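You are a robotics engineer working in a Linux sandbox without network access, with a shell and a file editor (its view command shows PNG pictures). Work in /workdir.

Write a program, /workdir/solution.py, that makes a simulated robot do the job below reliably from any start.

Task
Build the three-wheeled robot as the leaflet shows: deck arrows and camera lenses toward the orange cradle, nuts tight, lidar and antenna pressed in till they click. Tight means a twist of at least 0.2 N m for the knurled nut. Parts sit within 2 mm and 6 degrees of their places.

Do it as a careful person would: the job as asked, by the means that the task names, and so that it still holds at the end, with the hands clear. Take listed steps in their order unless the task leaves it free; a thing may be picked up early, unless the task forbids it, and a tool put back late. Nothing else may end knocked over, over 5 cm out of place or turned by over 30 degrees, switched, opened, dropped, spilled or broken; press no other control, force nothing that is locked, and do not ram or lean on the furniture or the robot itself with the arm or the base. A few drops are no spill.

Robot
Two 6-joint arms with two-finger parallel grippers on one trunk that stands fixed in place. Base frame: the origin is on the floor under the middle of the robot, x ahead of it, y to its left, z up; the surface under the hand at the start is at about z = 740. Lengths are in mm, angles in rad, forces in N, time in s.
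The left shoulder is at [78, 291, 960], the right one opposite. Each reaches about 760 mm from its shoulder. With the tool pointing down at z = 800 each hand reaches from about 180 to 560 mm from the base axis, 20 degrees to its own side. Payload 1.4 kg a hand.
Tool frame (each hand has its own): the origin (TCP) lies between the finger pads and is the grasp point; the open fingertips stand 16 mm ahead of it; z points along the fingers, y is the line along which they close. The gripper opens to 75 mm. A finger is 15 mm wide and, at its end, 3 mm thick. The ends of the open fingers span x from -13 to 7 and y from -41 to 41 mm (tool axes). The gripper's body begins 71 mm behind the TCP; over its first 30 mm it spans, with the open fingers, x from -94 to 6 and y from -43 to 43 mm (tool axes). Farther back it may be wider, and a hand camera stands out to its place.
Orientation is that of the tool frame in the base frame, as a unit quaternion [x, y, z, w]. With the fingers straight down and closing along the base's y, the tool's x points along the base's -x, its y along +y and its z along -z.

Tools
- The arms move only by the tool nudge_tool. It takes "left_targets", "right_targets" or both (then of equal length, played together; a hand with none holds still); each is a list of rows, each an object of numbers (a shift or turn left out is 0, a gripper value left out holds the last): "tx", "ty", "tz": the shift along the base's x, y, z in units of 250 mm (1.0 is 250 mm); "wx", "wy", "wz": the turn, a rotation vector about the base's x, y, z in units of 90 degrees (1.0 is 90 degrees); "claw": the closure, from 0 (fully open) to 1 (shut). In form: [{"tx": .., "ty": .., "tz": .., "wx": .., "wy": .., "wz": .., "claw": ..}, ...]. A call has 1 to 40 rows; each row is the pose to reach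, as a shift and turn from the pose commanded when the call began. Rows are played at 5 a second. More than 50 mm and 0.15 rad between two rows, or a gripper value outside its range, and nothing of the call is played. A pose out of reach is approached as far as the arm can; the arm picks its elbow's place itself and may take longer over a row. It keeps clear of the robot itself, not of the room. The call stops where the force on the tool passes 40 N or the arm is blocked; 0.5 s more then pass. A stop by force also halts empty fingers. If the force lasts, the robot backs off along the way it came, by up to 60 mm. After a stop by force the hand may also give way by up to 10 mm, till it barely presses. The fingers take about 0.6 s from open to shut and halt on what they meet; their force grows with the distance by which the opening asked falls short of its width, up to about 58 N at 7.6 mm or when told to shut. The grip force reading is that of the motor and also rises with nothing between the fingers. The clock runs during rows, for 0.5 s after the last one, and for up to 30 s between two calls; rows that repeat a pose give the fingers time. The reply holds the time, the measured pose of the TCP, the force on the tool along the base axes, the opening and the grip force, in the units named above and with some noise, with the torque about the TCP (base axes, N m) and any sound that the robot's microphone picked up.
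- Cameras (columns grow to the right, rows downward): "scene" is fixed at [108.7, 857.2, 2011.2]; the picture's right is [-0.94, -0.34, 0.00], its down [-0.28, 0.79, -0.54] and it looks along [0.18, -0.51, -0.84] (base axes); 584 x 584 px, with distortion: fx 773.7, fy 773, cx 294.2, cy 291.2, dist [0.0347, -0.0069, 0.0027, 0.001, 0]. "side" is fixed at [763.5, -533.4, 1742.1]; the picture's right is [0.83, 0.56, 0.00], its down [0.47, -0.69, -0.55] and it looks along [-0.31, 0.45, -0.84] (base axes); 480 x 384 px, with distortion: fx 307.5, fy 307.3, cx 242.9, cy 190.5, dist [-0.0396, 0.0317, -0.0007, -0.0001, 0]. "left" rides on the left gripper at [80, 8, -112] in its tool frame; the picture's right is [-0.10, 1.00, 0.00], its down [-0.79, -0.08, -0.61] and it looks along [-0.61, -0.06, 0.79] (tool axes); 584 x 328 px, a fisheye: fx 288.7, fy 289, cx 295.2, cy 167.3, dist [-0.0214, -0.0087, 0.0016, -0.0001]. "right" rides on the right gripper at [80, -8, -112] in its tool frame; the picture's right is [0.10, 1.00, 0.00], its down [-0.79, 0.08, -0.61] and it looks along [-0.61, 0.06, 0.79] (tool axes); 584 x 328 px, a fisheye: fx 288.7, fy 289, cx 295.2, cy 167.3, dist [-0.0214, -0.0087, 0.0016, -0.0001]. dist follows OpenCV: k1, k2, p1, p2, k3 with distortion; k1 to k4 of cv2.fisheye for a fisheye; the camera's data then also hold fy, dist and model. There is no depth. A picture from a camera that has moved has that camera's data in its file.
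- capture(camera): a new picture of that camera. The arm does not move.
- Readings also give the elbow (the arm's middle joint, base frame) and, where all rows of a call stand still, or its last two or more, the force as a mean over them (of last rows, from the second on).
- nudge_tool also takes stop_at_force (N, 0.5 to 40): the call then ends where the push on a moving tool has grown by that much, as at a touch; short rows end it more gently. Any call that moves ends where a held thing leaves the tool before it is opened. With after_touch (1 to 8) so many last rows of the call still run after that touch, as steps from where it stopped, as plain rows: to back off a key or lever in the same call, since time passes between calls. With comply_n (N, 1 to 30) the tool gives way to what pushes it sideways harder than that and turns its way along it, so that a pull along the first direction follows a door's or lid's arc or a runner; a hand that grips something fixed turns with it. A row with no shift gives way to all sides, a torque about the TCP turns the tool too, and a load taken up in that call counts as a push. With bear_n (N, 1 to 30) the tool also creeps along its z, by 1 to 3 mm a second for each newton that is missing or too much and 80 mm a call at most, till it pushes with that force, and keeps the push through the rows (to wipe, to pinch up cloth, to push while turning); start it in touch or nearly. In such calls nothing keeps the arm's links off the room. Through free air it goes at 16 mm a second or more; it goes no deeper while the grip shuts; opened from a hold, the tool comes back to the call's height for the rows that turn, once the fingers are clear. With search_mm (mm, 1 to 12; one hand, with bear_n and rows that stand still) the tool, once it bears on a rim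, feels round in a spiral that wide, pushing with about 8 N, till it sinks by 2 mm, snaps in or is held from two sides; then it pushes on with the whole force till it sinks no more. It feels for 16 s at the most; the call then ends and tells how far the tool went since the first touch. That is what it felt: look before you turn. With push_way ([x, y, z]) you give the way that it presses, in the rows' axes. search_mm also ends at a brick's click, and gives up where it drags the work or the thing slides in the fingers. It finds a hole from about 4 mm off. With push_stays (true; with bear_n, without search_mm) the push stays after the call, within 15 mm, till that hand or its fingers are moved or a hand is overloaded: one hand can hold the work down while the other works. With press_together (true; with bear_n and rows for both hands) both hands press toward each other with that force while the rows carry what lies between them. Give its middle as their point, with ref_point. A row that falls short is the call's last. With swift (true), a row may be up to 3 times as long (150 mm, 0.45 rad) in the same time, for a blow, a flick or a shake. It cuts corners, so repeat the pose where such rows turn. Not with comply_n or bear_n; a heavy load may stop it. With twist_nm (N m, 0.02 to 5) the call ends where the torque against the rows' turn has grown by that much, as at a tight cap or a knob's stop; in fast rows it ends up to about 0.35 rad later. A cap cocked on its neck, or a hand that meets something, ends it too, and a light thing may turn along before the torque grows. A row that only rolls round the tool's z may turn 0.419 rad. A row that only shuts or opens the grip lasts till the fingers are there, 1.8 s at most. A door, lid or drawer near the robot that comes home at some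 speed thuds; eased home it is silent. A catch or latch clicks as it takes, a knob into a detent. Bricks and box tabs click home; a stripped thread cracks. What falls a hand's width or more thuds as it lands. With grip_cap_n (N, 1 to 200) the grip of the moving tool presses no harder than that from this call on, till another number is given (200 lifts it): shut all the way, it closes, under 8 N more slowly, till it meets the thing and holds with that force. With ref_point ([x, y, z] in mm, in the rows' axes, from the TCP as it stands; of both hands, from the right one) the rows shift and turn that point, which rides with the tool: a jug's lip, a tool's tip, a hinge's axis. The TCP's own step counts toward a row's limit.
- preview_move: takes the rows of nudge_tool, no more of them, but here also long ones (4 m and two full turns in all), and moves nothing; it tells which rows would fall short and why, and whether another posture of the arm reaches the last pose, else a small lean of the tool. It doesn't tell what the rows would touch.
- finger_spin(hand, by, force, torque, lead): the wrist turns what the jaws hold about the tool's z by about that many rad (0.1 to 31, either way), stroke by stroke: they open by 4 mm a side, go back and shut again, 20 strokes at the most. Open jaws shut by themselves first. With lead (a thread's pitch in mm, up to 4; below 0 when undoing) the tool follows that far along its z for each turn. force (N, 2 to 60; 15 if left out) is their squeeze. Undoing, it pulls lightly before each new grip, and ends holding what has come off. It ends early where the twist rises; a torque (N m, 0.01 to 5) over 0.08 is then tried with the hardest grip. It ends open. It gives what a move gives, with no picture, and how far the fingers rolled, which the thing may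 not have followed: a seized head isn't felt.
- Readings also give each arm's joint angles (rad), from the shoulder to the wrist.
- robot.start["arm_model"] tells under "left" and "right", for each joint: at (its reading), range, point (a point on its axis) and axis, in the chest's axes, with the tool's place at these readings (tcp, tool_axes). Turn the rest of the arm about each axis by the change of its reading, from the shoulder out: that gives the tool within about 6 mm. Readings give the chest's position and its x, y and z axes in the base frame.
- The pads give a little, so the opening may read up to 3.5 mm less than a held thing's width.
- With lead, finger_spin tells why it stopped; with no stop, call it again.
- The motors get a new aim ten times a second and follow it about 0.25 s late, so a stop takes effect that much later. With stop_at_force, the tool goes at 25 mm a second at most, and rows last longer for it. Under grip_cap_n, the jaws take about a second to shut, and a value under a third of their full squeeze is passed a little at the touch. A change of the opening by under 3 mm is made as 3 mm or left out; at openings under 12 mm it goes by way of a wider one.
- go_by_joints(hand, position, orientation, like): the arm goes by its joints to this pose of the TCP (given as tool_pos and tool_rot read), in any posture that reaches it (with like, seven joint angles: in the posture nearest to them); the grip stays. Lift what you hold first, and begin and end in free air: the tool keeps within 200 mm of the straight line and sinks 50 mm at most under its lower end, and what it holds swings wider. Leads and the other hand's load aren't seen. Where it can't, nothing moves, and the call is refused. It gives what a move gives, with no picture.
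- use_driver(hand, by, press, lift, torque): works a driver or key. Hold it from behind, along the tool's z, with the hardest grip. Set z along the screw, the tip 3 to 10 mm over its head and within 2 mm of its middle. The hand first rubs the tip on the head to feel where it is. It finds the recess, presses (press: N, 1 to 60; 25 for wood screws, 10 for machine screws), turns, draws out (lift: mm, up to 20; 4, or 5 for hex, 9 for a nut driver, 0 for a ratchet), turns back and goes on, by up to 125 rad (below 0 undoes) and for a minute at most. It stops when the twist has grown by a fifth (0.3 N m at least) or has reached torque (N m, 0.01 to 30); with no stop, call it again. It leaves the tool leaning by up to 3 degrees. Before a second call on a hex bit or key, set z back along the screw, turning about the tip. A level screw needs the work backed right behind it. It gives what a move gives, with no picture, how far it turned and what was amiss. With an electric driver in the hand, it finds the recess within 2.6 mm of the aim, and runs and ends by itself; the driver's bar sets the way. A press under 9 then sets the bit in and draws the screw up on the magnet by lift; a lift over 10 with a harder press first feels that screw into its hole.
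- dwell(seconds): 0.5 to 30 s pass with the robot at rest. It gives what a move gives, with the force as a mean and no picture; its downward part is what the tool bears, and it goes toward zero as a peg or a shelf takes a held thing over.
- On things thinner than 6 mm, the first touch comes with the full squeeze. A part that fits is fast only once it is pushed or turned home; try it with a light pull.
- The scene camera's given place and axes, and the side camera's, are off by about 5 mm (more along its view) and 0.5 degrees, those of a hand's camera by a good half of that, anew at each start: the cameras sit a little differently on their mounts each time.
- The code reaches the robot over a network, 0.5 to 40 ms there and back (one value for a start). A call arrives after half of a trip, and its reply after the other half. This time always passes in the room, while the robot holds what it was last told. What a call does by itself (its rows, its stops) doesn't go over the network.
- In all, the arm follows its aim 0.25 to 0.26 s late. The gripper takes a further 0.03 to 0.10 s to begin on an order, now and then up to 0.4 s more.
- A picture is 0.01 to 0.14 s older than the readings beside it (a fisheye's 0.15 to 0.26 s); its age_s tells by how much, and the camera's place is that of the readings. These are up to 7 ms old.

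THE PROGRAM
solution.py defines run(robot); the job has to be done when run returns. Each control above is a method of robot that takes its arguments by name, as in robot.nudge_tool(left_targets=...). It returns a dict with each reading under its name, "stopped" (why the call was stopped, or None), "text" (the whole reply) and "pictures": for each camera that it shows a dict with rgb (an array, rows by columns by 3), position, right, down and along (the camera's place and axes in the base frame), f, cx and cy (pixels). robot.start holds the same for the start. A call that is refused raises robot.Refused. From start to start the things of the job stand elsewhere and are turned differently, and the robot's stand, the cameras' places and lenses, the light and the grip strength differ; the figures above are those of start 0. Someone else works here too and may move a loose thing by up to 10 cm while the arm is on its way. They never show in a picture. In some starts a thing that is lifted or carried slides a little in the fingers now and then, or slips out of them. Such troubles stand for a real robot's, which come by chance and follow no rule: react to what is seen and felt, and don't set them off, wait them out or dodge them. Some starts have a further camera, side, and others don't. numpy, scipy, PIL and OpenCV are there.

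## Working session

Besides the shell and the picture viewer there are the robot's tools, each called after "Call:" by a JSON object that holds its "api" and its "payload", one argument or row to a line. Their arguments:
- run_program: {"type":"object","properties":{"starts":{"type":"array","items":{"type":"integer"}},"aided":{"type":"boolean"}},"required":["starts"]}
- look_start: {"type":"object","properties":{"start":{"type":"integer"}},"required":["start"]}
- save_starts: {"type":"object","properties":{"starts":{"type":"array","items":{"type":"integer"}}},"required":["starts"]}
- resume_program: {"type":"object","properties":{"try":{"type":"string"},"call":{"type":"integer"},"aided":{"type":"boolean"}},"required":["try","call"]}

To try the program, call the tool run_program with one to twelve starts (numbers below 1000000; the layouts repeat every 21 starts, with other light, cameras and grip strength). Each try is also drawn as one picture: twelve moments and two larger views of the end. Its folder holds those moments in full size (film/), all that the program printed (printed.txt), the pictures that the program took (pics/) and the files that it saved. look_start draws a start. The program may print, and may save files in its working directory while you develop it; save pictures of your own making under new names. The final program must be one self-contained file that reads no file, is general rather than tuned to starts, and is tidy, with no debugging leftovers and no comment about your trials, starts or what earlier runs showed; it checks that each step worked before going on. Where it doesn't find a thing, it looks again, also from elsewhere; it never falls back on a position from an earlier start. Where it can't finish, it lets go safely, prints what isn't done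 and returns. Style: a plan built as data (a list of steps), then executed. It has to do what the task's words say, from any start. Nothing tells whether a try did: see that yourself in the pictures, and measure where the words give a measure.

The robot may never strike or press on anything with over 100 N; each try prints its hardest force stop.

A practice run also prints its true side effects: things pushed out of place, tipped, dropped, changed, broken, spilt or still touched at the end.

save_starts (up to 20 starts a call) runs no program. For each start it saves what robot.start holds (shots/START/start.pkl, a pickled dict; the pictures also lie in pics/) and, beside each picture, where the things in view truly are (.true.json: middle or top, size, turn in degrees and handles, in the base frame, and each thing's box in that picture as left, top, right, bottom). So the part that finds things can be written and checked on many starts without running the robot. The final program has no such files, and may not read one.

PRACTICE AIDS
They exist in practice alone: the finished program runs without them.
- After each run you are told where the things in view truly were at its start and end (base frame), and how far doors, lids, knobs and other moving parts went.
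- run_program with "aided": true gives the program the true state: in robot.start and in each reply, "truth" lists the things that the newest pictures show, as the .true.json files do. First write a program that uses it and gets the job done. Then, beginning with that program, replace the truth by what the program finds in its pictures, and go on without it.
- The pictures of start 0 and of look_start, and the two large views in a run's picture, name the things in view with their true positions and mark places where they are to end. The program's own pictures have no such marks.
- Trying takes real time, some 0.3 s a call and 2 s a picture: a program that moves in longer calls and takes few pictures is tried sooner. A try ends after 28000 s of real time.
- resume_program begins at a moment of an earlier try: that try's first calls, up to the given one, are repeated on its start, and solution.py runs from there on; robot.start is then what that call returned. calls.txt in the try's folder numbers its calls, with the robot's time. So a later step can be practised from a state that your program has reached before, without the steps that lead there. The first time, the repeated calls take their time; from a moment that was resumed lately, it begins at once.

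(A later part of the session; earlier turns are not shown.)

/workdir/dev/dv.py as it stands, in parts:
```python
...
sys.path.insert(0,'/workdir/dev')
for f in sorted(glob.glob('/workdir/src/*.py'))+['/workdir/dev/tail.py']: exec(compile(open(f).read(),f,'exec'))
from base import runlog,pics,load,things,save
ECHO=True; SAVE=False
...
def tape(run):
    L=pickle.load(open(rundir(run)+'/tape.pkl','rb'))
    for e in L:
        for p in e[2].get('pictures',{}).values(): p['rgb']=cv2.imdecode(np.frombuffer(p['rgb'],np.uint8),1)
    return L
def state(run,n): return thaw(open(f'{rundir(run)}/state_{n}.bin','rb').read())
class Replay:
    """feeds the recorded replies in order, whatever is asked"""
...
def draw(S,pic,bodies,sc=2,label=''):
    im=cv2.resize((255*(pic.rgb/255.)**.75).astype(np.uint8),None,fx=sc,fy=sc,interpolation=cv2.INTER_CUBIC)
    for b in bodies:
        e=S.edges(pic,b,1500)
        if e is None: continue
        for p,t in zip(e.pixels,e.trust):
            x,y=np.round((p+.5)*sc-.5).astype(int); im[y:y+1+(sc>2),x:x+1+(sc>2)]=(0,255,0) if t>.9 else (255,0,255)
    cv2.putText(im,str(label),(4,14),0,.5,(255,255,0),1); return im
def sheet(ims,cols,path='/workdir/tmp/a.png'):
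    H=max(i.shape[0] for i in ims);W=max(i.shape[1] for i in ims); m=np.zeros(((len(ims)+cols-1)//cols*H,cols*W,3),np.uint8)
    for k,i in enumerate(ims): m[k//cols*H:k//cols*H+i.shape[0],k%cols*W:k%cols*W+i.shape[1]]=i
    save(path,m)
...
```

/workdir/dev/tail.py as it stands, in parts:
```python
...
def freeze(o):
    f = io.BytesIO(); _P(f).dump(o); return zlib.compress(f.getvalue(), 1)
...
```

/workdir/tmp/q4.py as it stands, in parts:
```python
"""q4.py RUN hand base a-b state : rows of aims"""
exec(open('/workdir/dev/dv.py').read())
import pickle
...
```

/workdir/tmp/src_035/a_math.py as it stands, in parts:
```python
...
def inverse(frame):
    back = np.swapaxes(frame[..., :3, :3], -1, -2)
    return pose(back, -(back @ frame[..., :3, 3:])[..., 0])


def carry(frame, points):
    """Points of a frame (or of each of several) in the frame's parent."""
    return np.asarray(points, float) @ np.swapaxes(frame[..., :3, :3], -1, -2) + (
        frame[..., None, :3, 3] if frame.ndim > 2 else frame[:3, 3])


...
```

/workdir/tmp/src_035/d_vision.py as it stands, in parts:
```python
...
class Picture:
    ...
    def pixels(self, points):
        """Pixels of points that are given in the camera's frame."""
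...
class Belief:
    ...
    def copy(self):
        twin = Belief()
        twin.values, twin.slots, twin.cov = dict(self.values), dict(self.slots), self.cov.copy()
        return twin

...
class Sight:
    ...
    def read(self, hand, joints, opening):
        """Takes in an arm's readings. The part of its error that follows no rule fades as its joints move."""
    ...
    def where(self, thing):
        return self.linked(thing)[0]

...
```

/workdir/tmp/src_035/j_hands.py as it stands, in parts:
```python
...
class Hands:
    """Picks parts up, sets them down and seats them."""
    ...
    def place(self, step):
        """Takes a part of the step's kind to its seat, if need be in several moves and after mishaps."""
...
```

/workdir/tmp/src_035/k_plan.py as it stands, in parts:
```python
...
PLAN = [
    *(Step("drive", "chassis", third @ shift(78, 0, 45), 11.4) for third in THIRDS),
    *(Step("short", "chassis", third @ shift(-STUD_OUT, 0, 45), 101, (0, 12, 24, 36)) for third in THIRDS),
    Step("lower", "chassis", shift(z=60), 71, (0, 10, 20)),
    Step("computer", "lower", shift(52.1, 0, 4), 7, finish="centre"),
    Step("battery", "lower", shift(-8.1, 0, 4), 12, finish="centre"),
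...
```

```bash
cd /workdir && cat > tmp/rp3.py <<'EOF'
"""rp3.py RUN checkpoint stop step : replays with the run's own sources, drawing every see trial"""
import sys,glob
SRC=sys.argv[5] if len(sys.argv)>5 else '/workdir/src'
exec(open('/workdir/dev/dv.py').read().replace("'/workdir/src/*.py'","SRC+'/*.py'")); ECHO=False
run,cp,stop,k=sys.argv[1],int(sys.argv[2]),int(sys.argv[3]),int(sys.argv[4])
L=tape(run); R=Replay(L,cp,stop); eyes=state(run,cp); eyes.rig.robot=R; H=Hands(eyes); S=eyes.sight
ims=[]; saved=[]
orig=Hands.see
def see(self,arm,cameras):
    before=freeze((self.eyes,arm)) if False else None
    orig(self,arm,cameras)
    body=arm.load
    for p in self.eyes.album[-len(cameras):]:
        c=p.pixels(carry(inverse(S.where(p)),carry(S.where(body),body.shape.middle))); sc=5
        im=draw(S,p,[body],sc); x,y=(c*sc).astype(int); x=np.clip(x,220,im.shape[1]-220); y=np.clip(y,220,im.shape[0]-220)
        im=im[y-220:y+220,x-220:x+220].copy(); cv2.putText(im,f'{R.i} {p.camera}',(4,14),0,.5,(255,255,0),1); ims.append(im)
    print(R.i,'in hand',S.belief.values[body][:3,3],S.belief.values[body][:3,2])
Hands.see=see
try: H.place(PLAN[k])
except Replay.End: pass
print('\n'.join(n for n in _NOTES if ' see ' in n or 'fit' in n and PLAN[k].kind in n)[-3500:])
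sheet(ims,4)
EOF
OMP_NUM_THREADS=1 python tmp/rp3.py 035 228 250 4 /workdir/tmp/src_035 | sed 's/  */ /g' | cut -c1-150
```

```text
240 in hand [-2.11 -0.14 13.75] [ 0.51 -0.04 -0.86]
244 in hand [-0.46 0.36 14.32] [ 0.44 -0.06 -0.9 ]
249 in hand [-2.09 1.02 14.72] [ 0.48 -0.04 -0.88]
[0 7s] fit right short 0.92 38 (3.71 365.60) moved [ 0.31 -0.05 0.02 0.05 -0.25 1.23] sd [0.24 0.35 0.47 0.98 0.53 3.73]
[0 7s] fit right short 0.69 34 (3.00 459.93) moved [ 0.08 0.17 0.16 -0.41 0.25 0.12] sd [0.16 0.19 0.32 0.63 0.62 3.82]
[0 7s] fit right short 0.69 33 (2.99 586.14) moved [ 0.01 0.11 0.14 -0.15 0.07 0.02] sd [0.15 0.18 0.32 0.56 0.55 3.81]
[0 8s] fit right short 0.75 28 (3.43 647.64) moved [-0.93 -0.97 -1.03 0.46 -3.35 0.75] sd [1.39 0.58 1.35 1.55 2.32 1.54]
[0 8s] see (0.75) 1.73 0.70
[0 8s] fit right short 0.86 22 (3.46 647.35) moved [ 0.27 -0.16 -1.59 3.26 -7.92 0.95] sd [2.97 0.8 2.82 2.21 5.35 2.13]
[0 8s] see (0.86) 2.79 0.78
[0 8s] fit right short 0.88 22 (3.64 625.74) moved [ 1.83 0.18 -2.51 4.16 -13.96 0.9 ] sd [ 7.96 1.65 7.23 4.04 17.97 3.36]
[0 8s] see (0.88) 4.81 0.74
[0 8s] fit right short 0.55 26 (1.99 645.57) moved [ 1.21 -1.47 0.3 -3.04 -3.16 -0.43] sd [0.55 0.52 1.73 1.55 1.18 2.04]
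[0 8s] see (0.55) 1.86 0.50
[0 8s] fit right short 0.52 24 (1.46 633.70) moved [ 2.31 -0.98 -2.81 0.42 1.09 0.59] sd [2.35 1.56 3.03 3.24 4.36 2.52]
[0 8s] see (0.52) 3.77 0.41
[0 9s] fit right short 0.39 48 (1.83 1010.56) moved [ -5.98 1.04 -16.51 21.73 39.69 -3.14] sd [ 6.9 4.44 7.37 9.91 15.38 3.69]
[0 9s] see (0.00) 0.00 0.30
[0 9s] fit right short 0.56 26 (1.14 684.69) moved [ 0.17 -0.47 0.45 -0.76 -2.22 -0.18] sd [0.54 0.46 1.68 0.98 1.18 2.06]
[0 9s] fit left short 0.55 24 (3.82 339.08) moved [-1.6 1.11 -3.03 -0.39 1.08 -0.58] sd [0.35 0.54 1.53 0.63 0.74 2.05]
[0 9s] see (0.56 0.55) 2.39 0.49
[0 9s] fit left short 0.58 22 (3.90 310.06) moved [-1.38 1.04 -1.34 0.39 0.52 -0.1 ] sd [0.6 0.66 1.75 0.99 1.19 2.06]
[0 9s] fit right short 0.48 29 (1.39 644.52) moved [-0.13 -0.49 -0.06 0.62 1.24 0.04] sd [0.27 0.32 0.96 0.89 0.9 2.05]
[0 9s] see (0.58 0.48) 1.81 0.48
[0 9s] fit right short 0.68 21 (1.46 651.22) moved [-1.46 -0.16 0.39 1.69 2.33 -1.36] sd [2.35 1.59 3. 3. 4.32 2.61]
[0 9s] fit left short 0.63 21 (3.82 307.17) moved [-0.03 0.42 -1.67 0.04 -0.71 -0.18] sd [0.45 0.65 2.16 1.16 1.31 2.42]
[0 9s] see (0.68 0.63) 1.88 0.60
[0 9s] fit left short 0.84 29 (3.65 456.77) moved [-0.92 1.84 -8.58 -0.55 -1.19 -0.59] sd [2.36 1.66 3.04 3. 4.32 2.61]
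[0 9s] fit right short 0.48 31 (1.65 558.87) moved [-0.13 -0.39 -0.17 2.09 -0.43 -0.68] sd [0.33 0.56 0.54 1.63 1. 2.52]
[0 9s] see (0.84 0.48) 8.64 0.41
[0 10s] fit right short 0.57 27 (1.30 705.78) moved [-1.39 -2.02 4.75 1.09 0.68 -1.85] sd [ 6.86 4.61 7.37 9.8 15.23 4.37]
[0 10s] fit left short 0.84 25 (4.02 427.40) moved [ 0.05 2.46 -13.26 2.31 -2.46 -0.47] sd [ 3.75 2.56 2.43 9.23 14.26 4.11]
[0 10s] see (0.57 0.84) 8.09 0.48
[0 10s] fit left short 0.88 26 (3.34 482.03) moved [-0.7 2.46 -8.68 0.34 -1.48 -0.07] sd [ 6.86 4.63 7.39 9.8 15.23 4.38]
[0 10s] fit right short 0.49 34 (1.22 629.95) moved [-0.32 -1.79 -0.12 -0.23 -1.95 -0.45] sd [0.46 1.18 0.62 2.83 1.33 3.6 ]
[0 10s] see (0.88 0.49) 8.89 0.43
```

View /workdir/tmp/a.png

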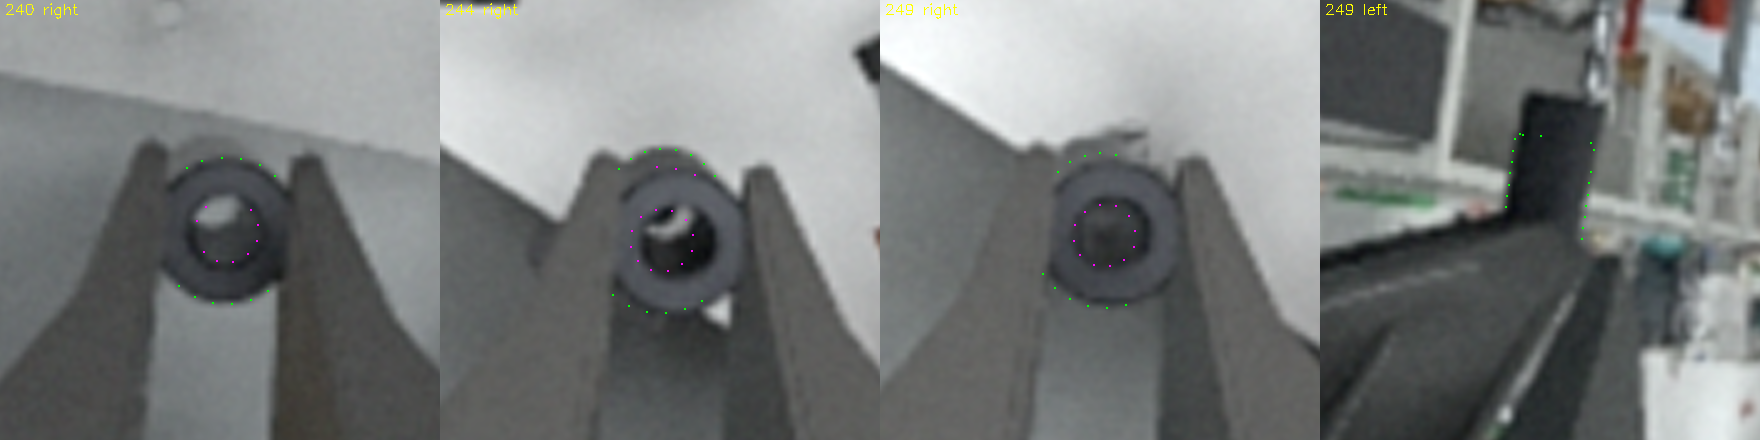

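```bash
cd /workdir && wc -l src/*.py && cat src/f_arm.py
```

```text
   153 src/a_math.py
   135 src/b_shapes.py
   176 src/c_parts.py
   500 src/d_vision.py
   223 src/e_search.py
   252 src/f_arm.py
   149 src/g_space.py
   168 src/h_eyes.py
   216 src/i_grasps.py
   538 src/j_hands.py
    36 src/k_plan.py
  2546 total
# ---------------------------------------------------------------- moving the arms

OPEN, SHUT = 75.0, 1.0
STIFFNESS = np.array([80.0, 80, 80, 10, 10, 10])
# How far the joints trail their aims: against their motion, then for each N m of load against their motion and at rest.
DRAG, LOADED_DRAG, DROOP = radians([(0.36, 0.29, 0.2, 0.78, 0.78, 0.78), (0, 0.14, 0.18, 0.55, 1.1, 0), (0, -0.03, -0.05, -0.27, -0.86, 0)])
SCATTER = radians([0.06, 0.15, 0.12, 0.15, 0.12, 0.12])


class Trouble(Exception):
    """Something did not go as meant; the step may be tried again."""


def backed(tools, distance):
    """The tool poses drawn back as nearly straight up as the open fingers can without sweeping sideways."""
    closing = tools[..., :3, 1]
    return pose(at=distance * unit(UP - closing * closing[..., 2:])) @ tools


class Friction:
    """Learns how far an arm's joints trail their aims: a factor on each one's drag and droop, and the weight in the hand."""

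    def __init__(self, hand):
        self.hand, self.factors, self.cov = hand, np.r_[np.ones(12), 0], np.diag(np.repeat([0.15, 0.5, 0], [6, 6, 1]) ** 2)

    def terms(self, joints, ways):
        load, lift = gravity_load(self.hand, joints), jacobian(self.hand, joints, tool_at(self.hand, joints)[:3, 3])[2]
        return np.c_[np.diag(ways * (DRAG + LOADED_DRAG * abs(load))), np.diag(DROOP * load), lift / 1000 / STIFFNESS]

    def lag(self, joints, ways=0):
        return self.terms(joints, ways) @ self.factors

    def weigh(self, weight):
        self.factors[-1], self.cov[-1], self.cov[:, -1] = weight, 0, 0
        self.cov[-1, -1] = (0.5 * weight) ** 2

    def learn(self, joints, ways, lag):
        """Takes in the lags after a slow move. Folding or stretching the arm hardly moves the tool, and is followed loosely."""
        moved, folding = ways != 0, radians([0, 0.35, -0.8, 0.65, 0, 0])
        terms, noise = self.terms(joints, ways)[moved], (np.diag(1.7 * SCATTER) ** 2 + np.outer(folding, folding))[moved][:, moved]
        surprise = np.clip(lag[moved] - terms @ self.factors, -0.025, 0.025)
        gain = self.cov @ terms.T @ np.linalg.inv(terms @ self.cov @ terms.T + noise)
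        self.factors += gain @ surprise
        self.cov += np.diag(np.repeat([0.015, 0.05, 0], [6, 6, 1]) ** 2) - gain @ terms @ self.cov


class Arm:
    """Drives one arm by its joints. Friction makes each joint trail its aim, so the aim leads by what was learnt of that."""

    def __init__(self, rig, hand):
        self.rig, self.sight, self.hand = rig, rig.sight, hand
        self.aim, self.friction, self.stopped = self.reading, Friction(hand), False

    @property
    def reading(self):
        return self.sight.postures[self.hand].joints

    @property
    def joints(self):
        return self.sight.joints(self.hand)

    @property
    def tool(self):
        return self.sight.tool(self.hand)

    @property
    def opening(self):
        return self.sight.openings[self.hand]

    @property
    def load(self):
        return next((body for body in self.sight.bodies if body.hand == self.hand), None)

    def joints_for(self, tools):
        return joints_for(self.hand, inverse(self.sight.stand(self.hand)) @ tools)

    def tool_at(self, joints):
        return self.sight.stand(self.hand) @ tool_at(self.hand, joints)

    def jacobian(self, point):
        stand = self.sight.stand(self.hand)
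        return twist_axes(stand) @ jacobian(self.hand, self.joints, carry(inverse(stand), point))

    def give(self, point):
        """How far the aims have to lead for each newton with which this point is to push down."""
        return -self.jacobian(point)[2] / 1000 / STIFFNESS

    def outward(self, point):
        return unit((point - arm_base(self.hand)) * (1, 1, 0))

    def strain(self, joints):
        """A cost for postures near the joints' limits or at full stretch; infinite beyond."""
        read = joints - self.sight.belief.values[self.hand, "zero"]
        room = np.minimum(np.minimum(read, joints) - JOINT_LOW, JOINT_HIGH - np.maximum(read, joints))
        room[..., 2] = np.minimum(room[..., 2], read[..., 2] - 0.42)
        cost = (np.maximum(0.3 - room, 0) ** 2).sum(-1) * 15
        return np.where((room > 0.07).all(-1), cost, np.inf)

    def balls(self, joints, opening=None, loaded=True):
        """The balls of hand, load and arm at these postures."""
        local = hand_balls(self.hand, self.opening if opening is None else opening)
        if loaded and self.load:
            skin = carry(self.sight.belief.values[self.load], self.load.shape.skin[:int(20 + 2 * self.load.shape.radius)])
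            local = np.vstack([local, np.c_[skin, np.full(len(skin), 3)]])
        links = link_balls(self.hand, joints)
        links[..., :3] = carry(self.sight.stand(self.hand), links[..., :3])
        return np.concatenate([placed(self.tool_at(joints), local), links], -2)

    def play(self, rows, openings, **options):
        """Plays rows of aims, and the openings that are given by row."""
        for first in range(0, len(rows), 40):
            start, targets = tool_at(self.hand, self.aim), []
            for row, self.aim in enumerate(rows[first:first + 40], first):
                twist = twist_between(start, tool_at(self.hand, self.aim)) / np.repeat([250, np.pi / 2], 3)
                targets.append(dict(zip(("tx", "ty", "tz", "wx", "wy", "wz"), twist.tolist())))
                if openings.get(row) is not None:
                    targets[-1]["claw"] = float(np.clip(1 - openings[row] / OPEN, 0, 1))
            reply = self.rig.take_in(self.rig.robot.nudge_tool(**{self.hand + "_targets": targets}, **options))
            short = [key for key in reply if "out of reach" in key]
            if reply["stopped"] or short:
                trailing = 0 if reply["stopped"] else self.sight.postures[self.hand].factors[self.hand, "play"]
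                self.aim, self.stopped = self.reading + self.friction.lag(self.joints, trailing), True
                raise Trouble(f"the {self.hand} arm was stopped: {reply['stopped'] or short[0]}")

    def send(self, aims, pace=47, opening=None):
        """Plays these aims, with as many rows between them as the pace (mm a row) asks for. The fingers move from half way on."""
        rows, last = [], self.aim
        for aim in aims:
            tools = tool_at(self.hand, np.linspace(last, aim, 9))
            speed = 8 * norm([twist_between(a, b).reshape(2, 3) for a, b in zip(tools, tools[1:])], axis=2).max(0)
            count = int(max(speed[0] / pace, speed[1] / min(0.14, pace / 150))) + 1
            rows += list(np.linspace(last, aim, count + 1)[1:])
            last = aim
        rows += [last] * (pace > 20)
        self.play(rows, {max(len(rows) - 2, 0) // 2: opening})

    def lead(self, path):
        """Aims that take the true joints along the path, and the way that each joint goes last."""
        play = self.sight.postures[self.hand].factors[self.hand, "play"]
        last, lag, ways, aims = self.joints, self.aim - self.reading, np.zeros(6), []
        for goal in path:
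            moving = abs(goal - last) > 2e-4
            ways, play = (np.where(moving, np.sign(goal - last), old) for old in (ways, play))
            wanted = np.where(moving, self.friction.lag(goal, ways), lag)
            if not aims:
                turning = np.where(moving, self.friction.lag(last, ways), lag) - lag
                aims += [self.aim + 0.85 * turning] * bool((abs(turning) > 0.007).any())
            aims.append(goal - self.sight.joint_error(self.sight.factors(self.hand, goal, play)) + wanted)
            last, lag = goal, wanted
        return aims, ways

    def follow(self, path, pace=47, touching=False, opening=None):
        """Moves the true joints along the path; slowly in free air, this also teaches how much they trail."""
        before, (aims, ways) = self.reading, self.lead(path)
        self.send(aims + aims[-1:], pace, opening)
        if pace <= 20 and not touching:
            self.friction.learn(self.joints, ways * ((self.reading - before) * ways > 0.002), self.aim - self.reading)

    def swing(self, path, opening):
        """Sets the fingers and goes on from the path's first posture at one a row. It aims wide of the bends, which the arm cuts."""
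        aims = self.lead([*(path[1:-1] - 0.55 * np.diff(path, 2, axis=0)), path[-1]])[0]
        self.play([*aims, aims[-1]], {0: opening}, swift=True)

    def line(self, goal, step=12):
        """Joint angles along the straight way to this pose of the tool."""
        start = self.tool
        twist = twist_between(start, goal)
        count = int(max(norm(twist[:3]) / step, norm(twist[3:]) / 0.1)) + 1
        path = self.joints_for(np.array([twisted(start, twist * (k + 1) / count) for k in range(count)]))
        if not np.isfinite(path).all():
            raise Trouble(f"the {self.hand} arm does not reach that far")
        return path

    def rise(self, height, pace=20):
        """Draws the hand back by this much, or as far as it reaches."""
        path = self.joints_for((shift(z=np.linspace(0, height, 8)[1:]) @ self.tool) if self.load
                               else np.array([backed(self.tool, part * height / 7) for part in range(1, 8)]))
        reached = np.isfinite(path).all(1) & (path[:, 2] > 0.45)
        self.follow(path[reached] if reached.all() else [*path[reached], self.joints - (0, height / 500, 0, 0, 0, 0)], pace)

    def settle(self, goal, weights, tries, touching=False, usable=range(6)):
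        """Brings the tool so near the goal that the weighted twist is under 1, moving as few joints as will do."""
        for _ in range(tries):
            miss = weights @ twist_between(self.tool, goal)
            if norm(miss) < 1:
                return True
            slopes = weights @ self.jacobian(self.tool[:3, 3])
            choices = []
            for chosen in (list(chosen) for count in range(len(usable)) for chosen in itertools.combinations(usable, count + 1)):
                step, part = np.zeros(6), slopes[:, chosen]
                step[chosen] = np.linalg.solve(part.T @ part + 30 * np.eye(len(chosen)), part.T @ miss)
                choices.append((norm(miss - slopes @ step) ** 2 + norm(part * SCATTER[chosen]) ** 2, step))
            self.follow([self.joints + min(choices, key=lambda choice: choice[0])[1]], 10, touching)
        return norm(weights @ twist_between(self.tool, goal)) < 1

    def relax(self):
        """Puts each aim in the middle of its joint's dead band, so that the hand stays put when it lets go."""
        self.send([self.reading + self.friction.lag(self.joints)], pace=15)

    def reset(self):
        """Makes the aim known again after a stop, by sending the arm to where it is."""
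        if self.stopped:
            reply, aim = self.rig.reply, self.reading
            with suppress(self.rig.robot.Refused):
                self.rig.take_in(self.rig.robot.go_by_joints(hand=self.hand, position=list(reply[self.hand + "_tool_pos"]),
                                                             orientation=list(reply[self.hand + "_tool_rot"]),
                                                             like=list(reply[self.hand + "_joint angles"])))
                self.aim, self.stopped = aim, False

    def grip(self, opening):
        self.play([self.aim] * 2, {0: opening})


class Rig:
    """The robot: its readings, its cameras and its two arms."""

    def __init__(self, robot):
        self.robot, self.sight, self.clicks, self.floor = robot, Sight(), 0, BENCH + 140
        self.take_in(robot.start)
        self.arms = {hand: Arm(self, hand) for hand in HANDS}
        self.fixed_cameras = [camera for camera in ("scene", "side") if camera in robot.start["pictures"]]

    def take_in(self, reply):
        """Reads the joints, made finer by the tool's pose, which is rounded less."""
        for hand in HANDS:
            read, side = reply[hand + "_joint angles"], SIDE[hand]
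            joints = np.array([side * read[0], read[1], read[3], read[4], side * (read[5] - np.pi / 2), side * read[6]])
            tool = pose(Rotation.from_quat(reply[hand + "_tool_rot"]).as_matrix(), reply[hand + "_tool_pos"])
            weights = 1 / np.repeat([0.14, 0.001], 3)
            slopes = jacobian(hand, joints, tool[:3, 3]) * weights[:, None]
            miss = twist_between(tool_at(hand, joints), tool) * weights
            joints += np.linalg.solve(slopes.T @ slopes + np.eye(6) / 0.0004 ** 2, slopes.T @ miss)
            self.sight.read(hand, joints, reply[hand + "_gripper_width"])
        self.reply, self.still = reply, False
        self.clicks += "snap" in reply["text"] or "click" in reply["text"]
        if (extra := [line for line in reply["text"].split("\n") if not line.startswith(("left_", "right_", "chest", "t:", "stops so far", "left joints", "right joints"))]): note("TEXT", extra)  #dbg
        return reply

    def rest(self):
        """Lets the joints come to rest."""
        if not self.still:
            self.take_in(self.robot.dwell(seconds=0.5))
            self.still = True

    def capture(self, camera):
        self.rest()
        return self.sight.take(camera, self.robot.capture(camera=camera)["pictures"][camera])

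    def other(self, arm):
        return next(other for other in self.arms.values() if other is not arm)
```

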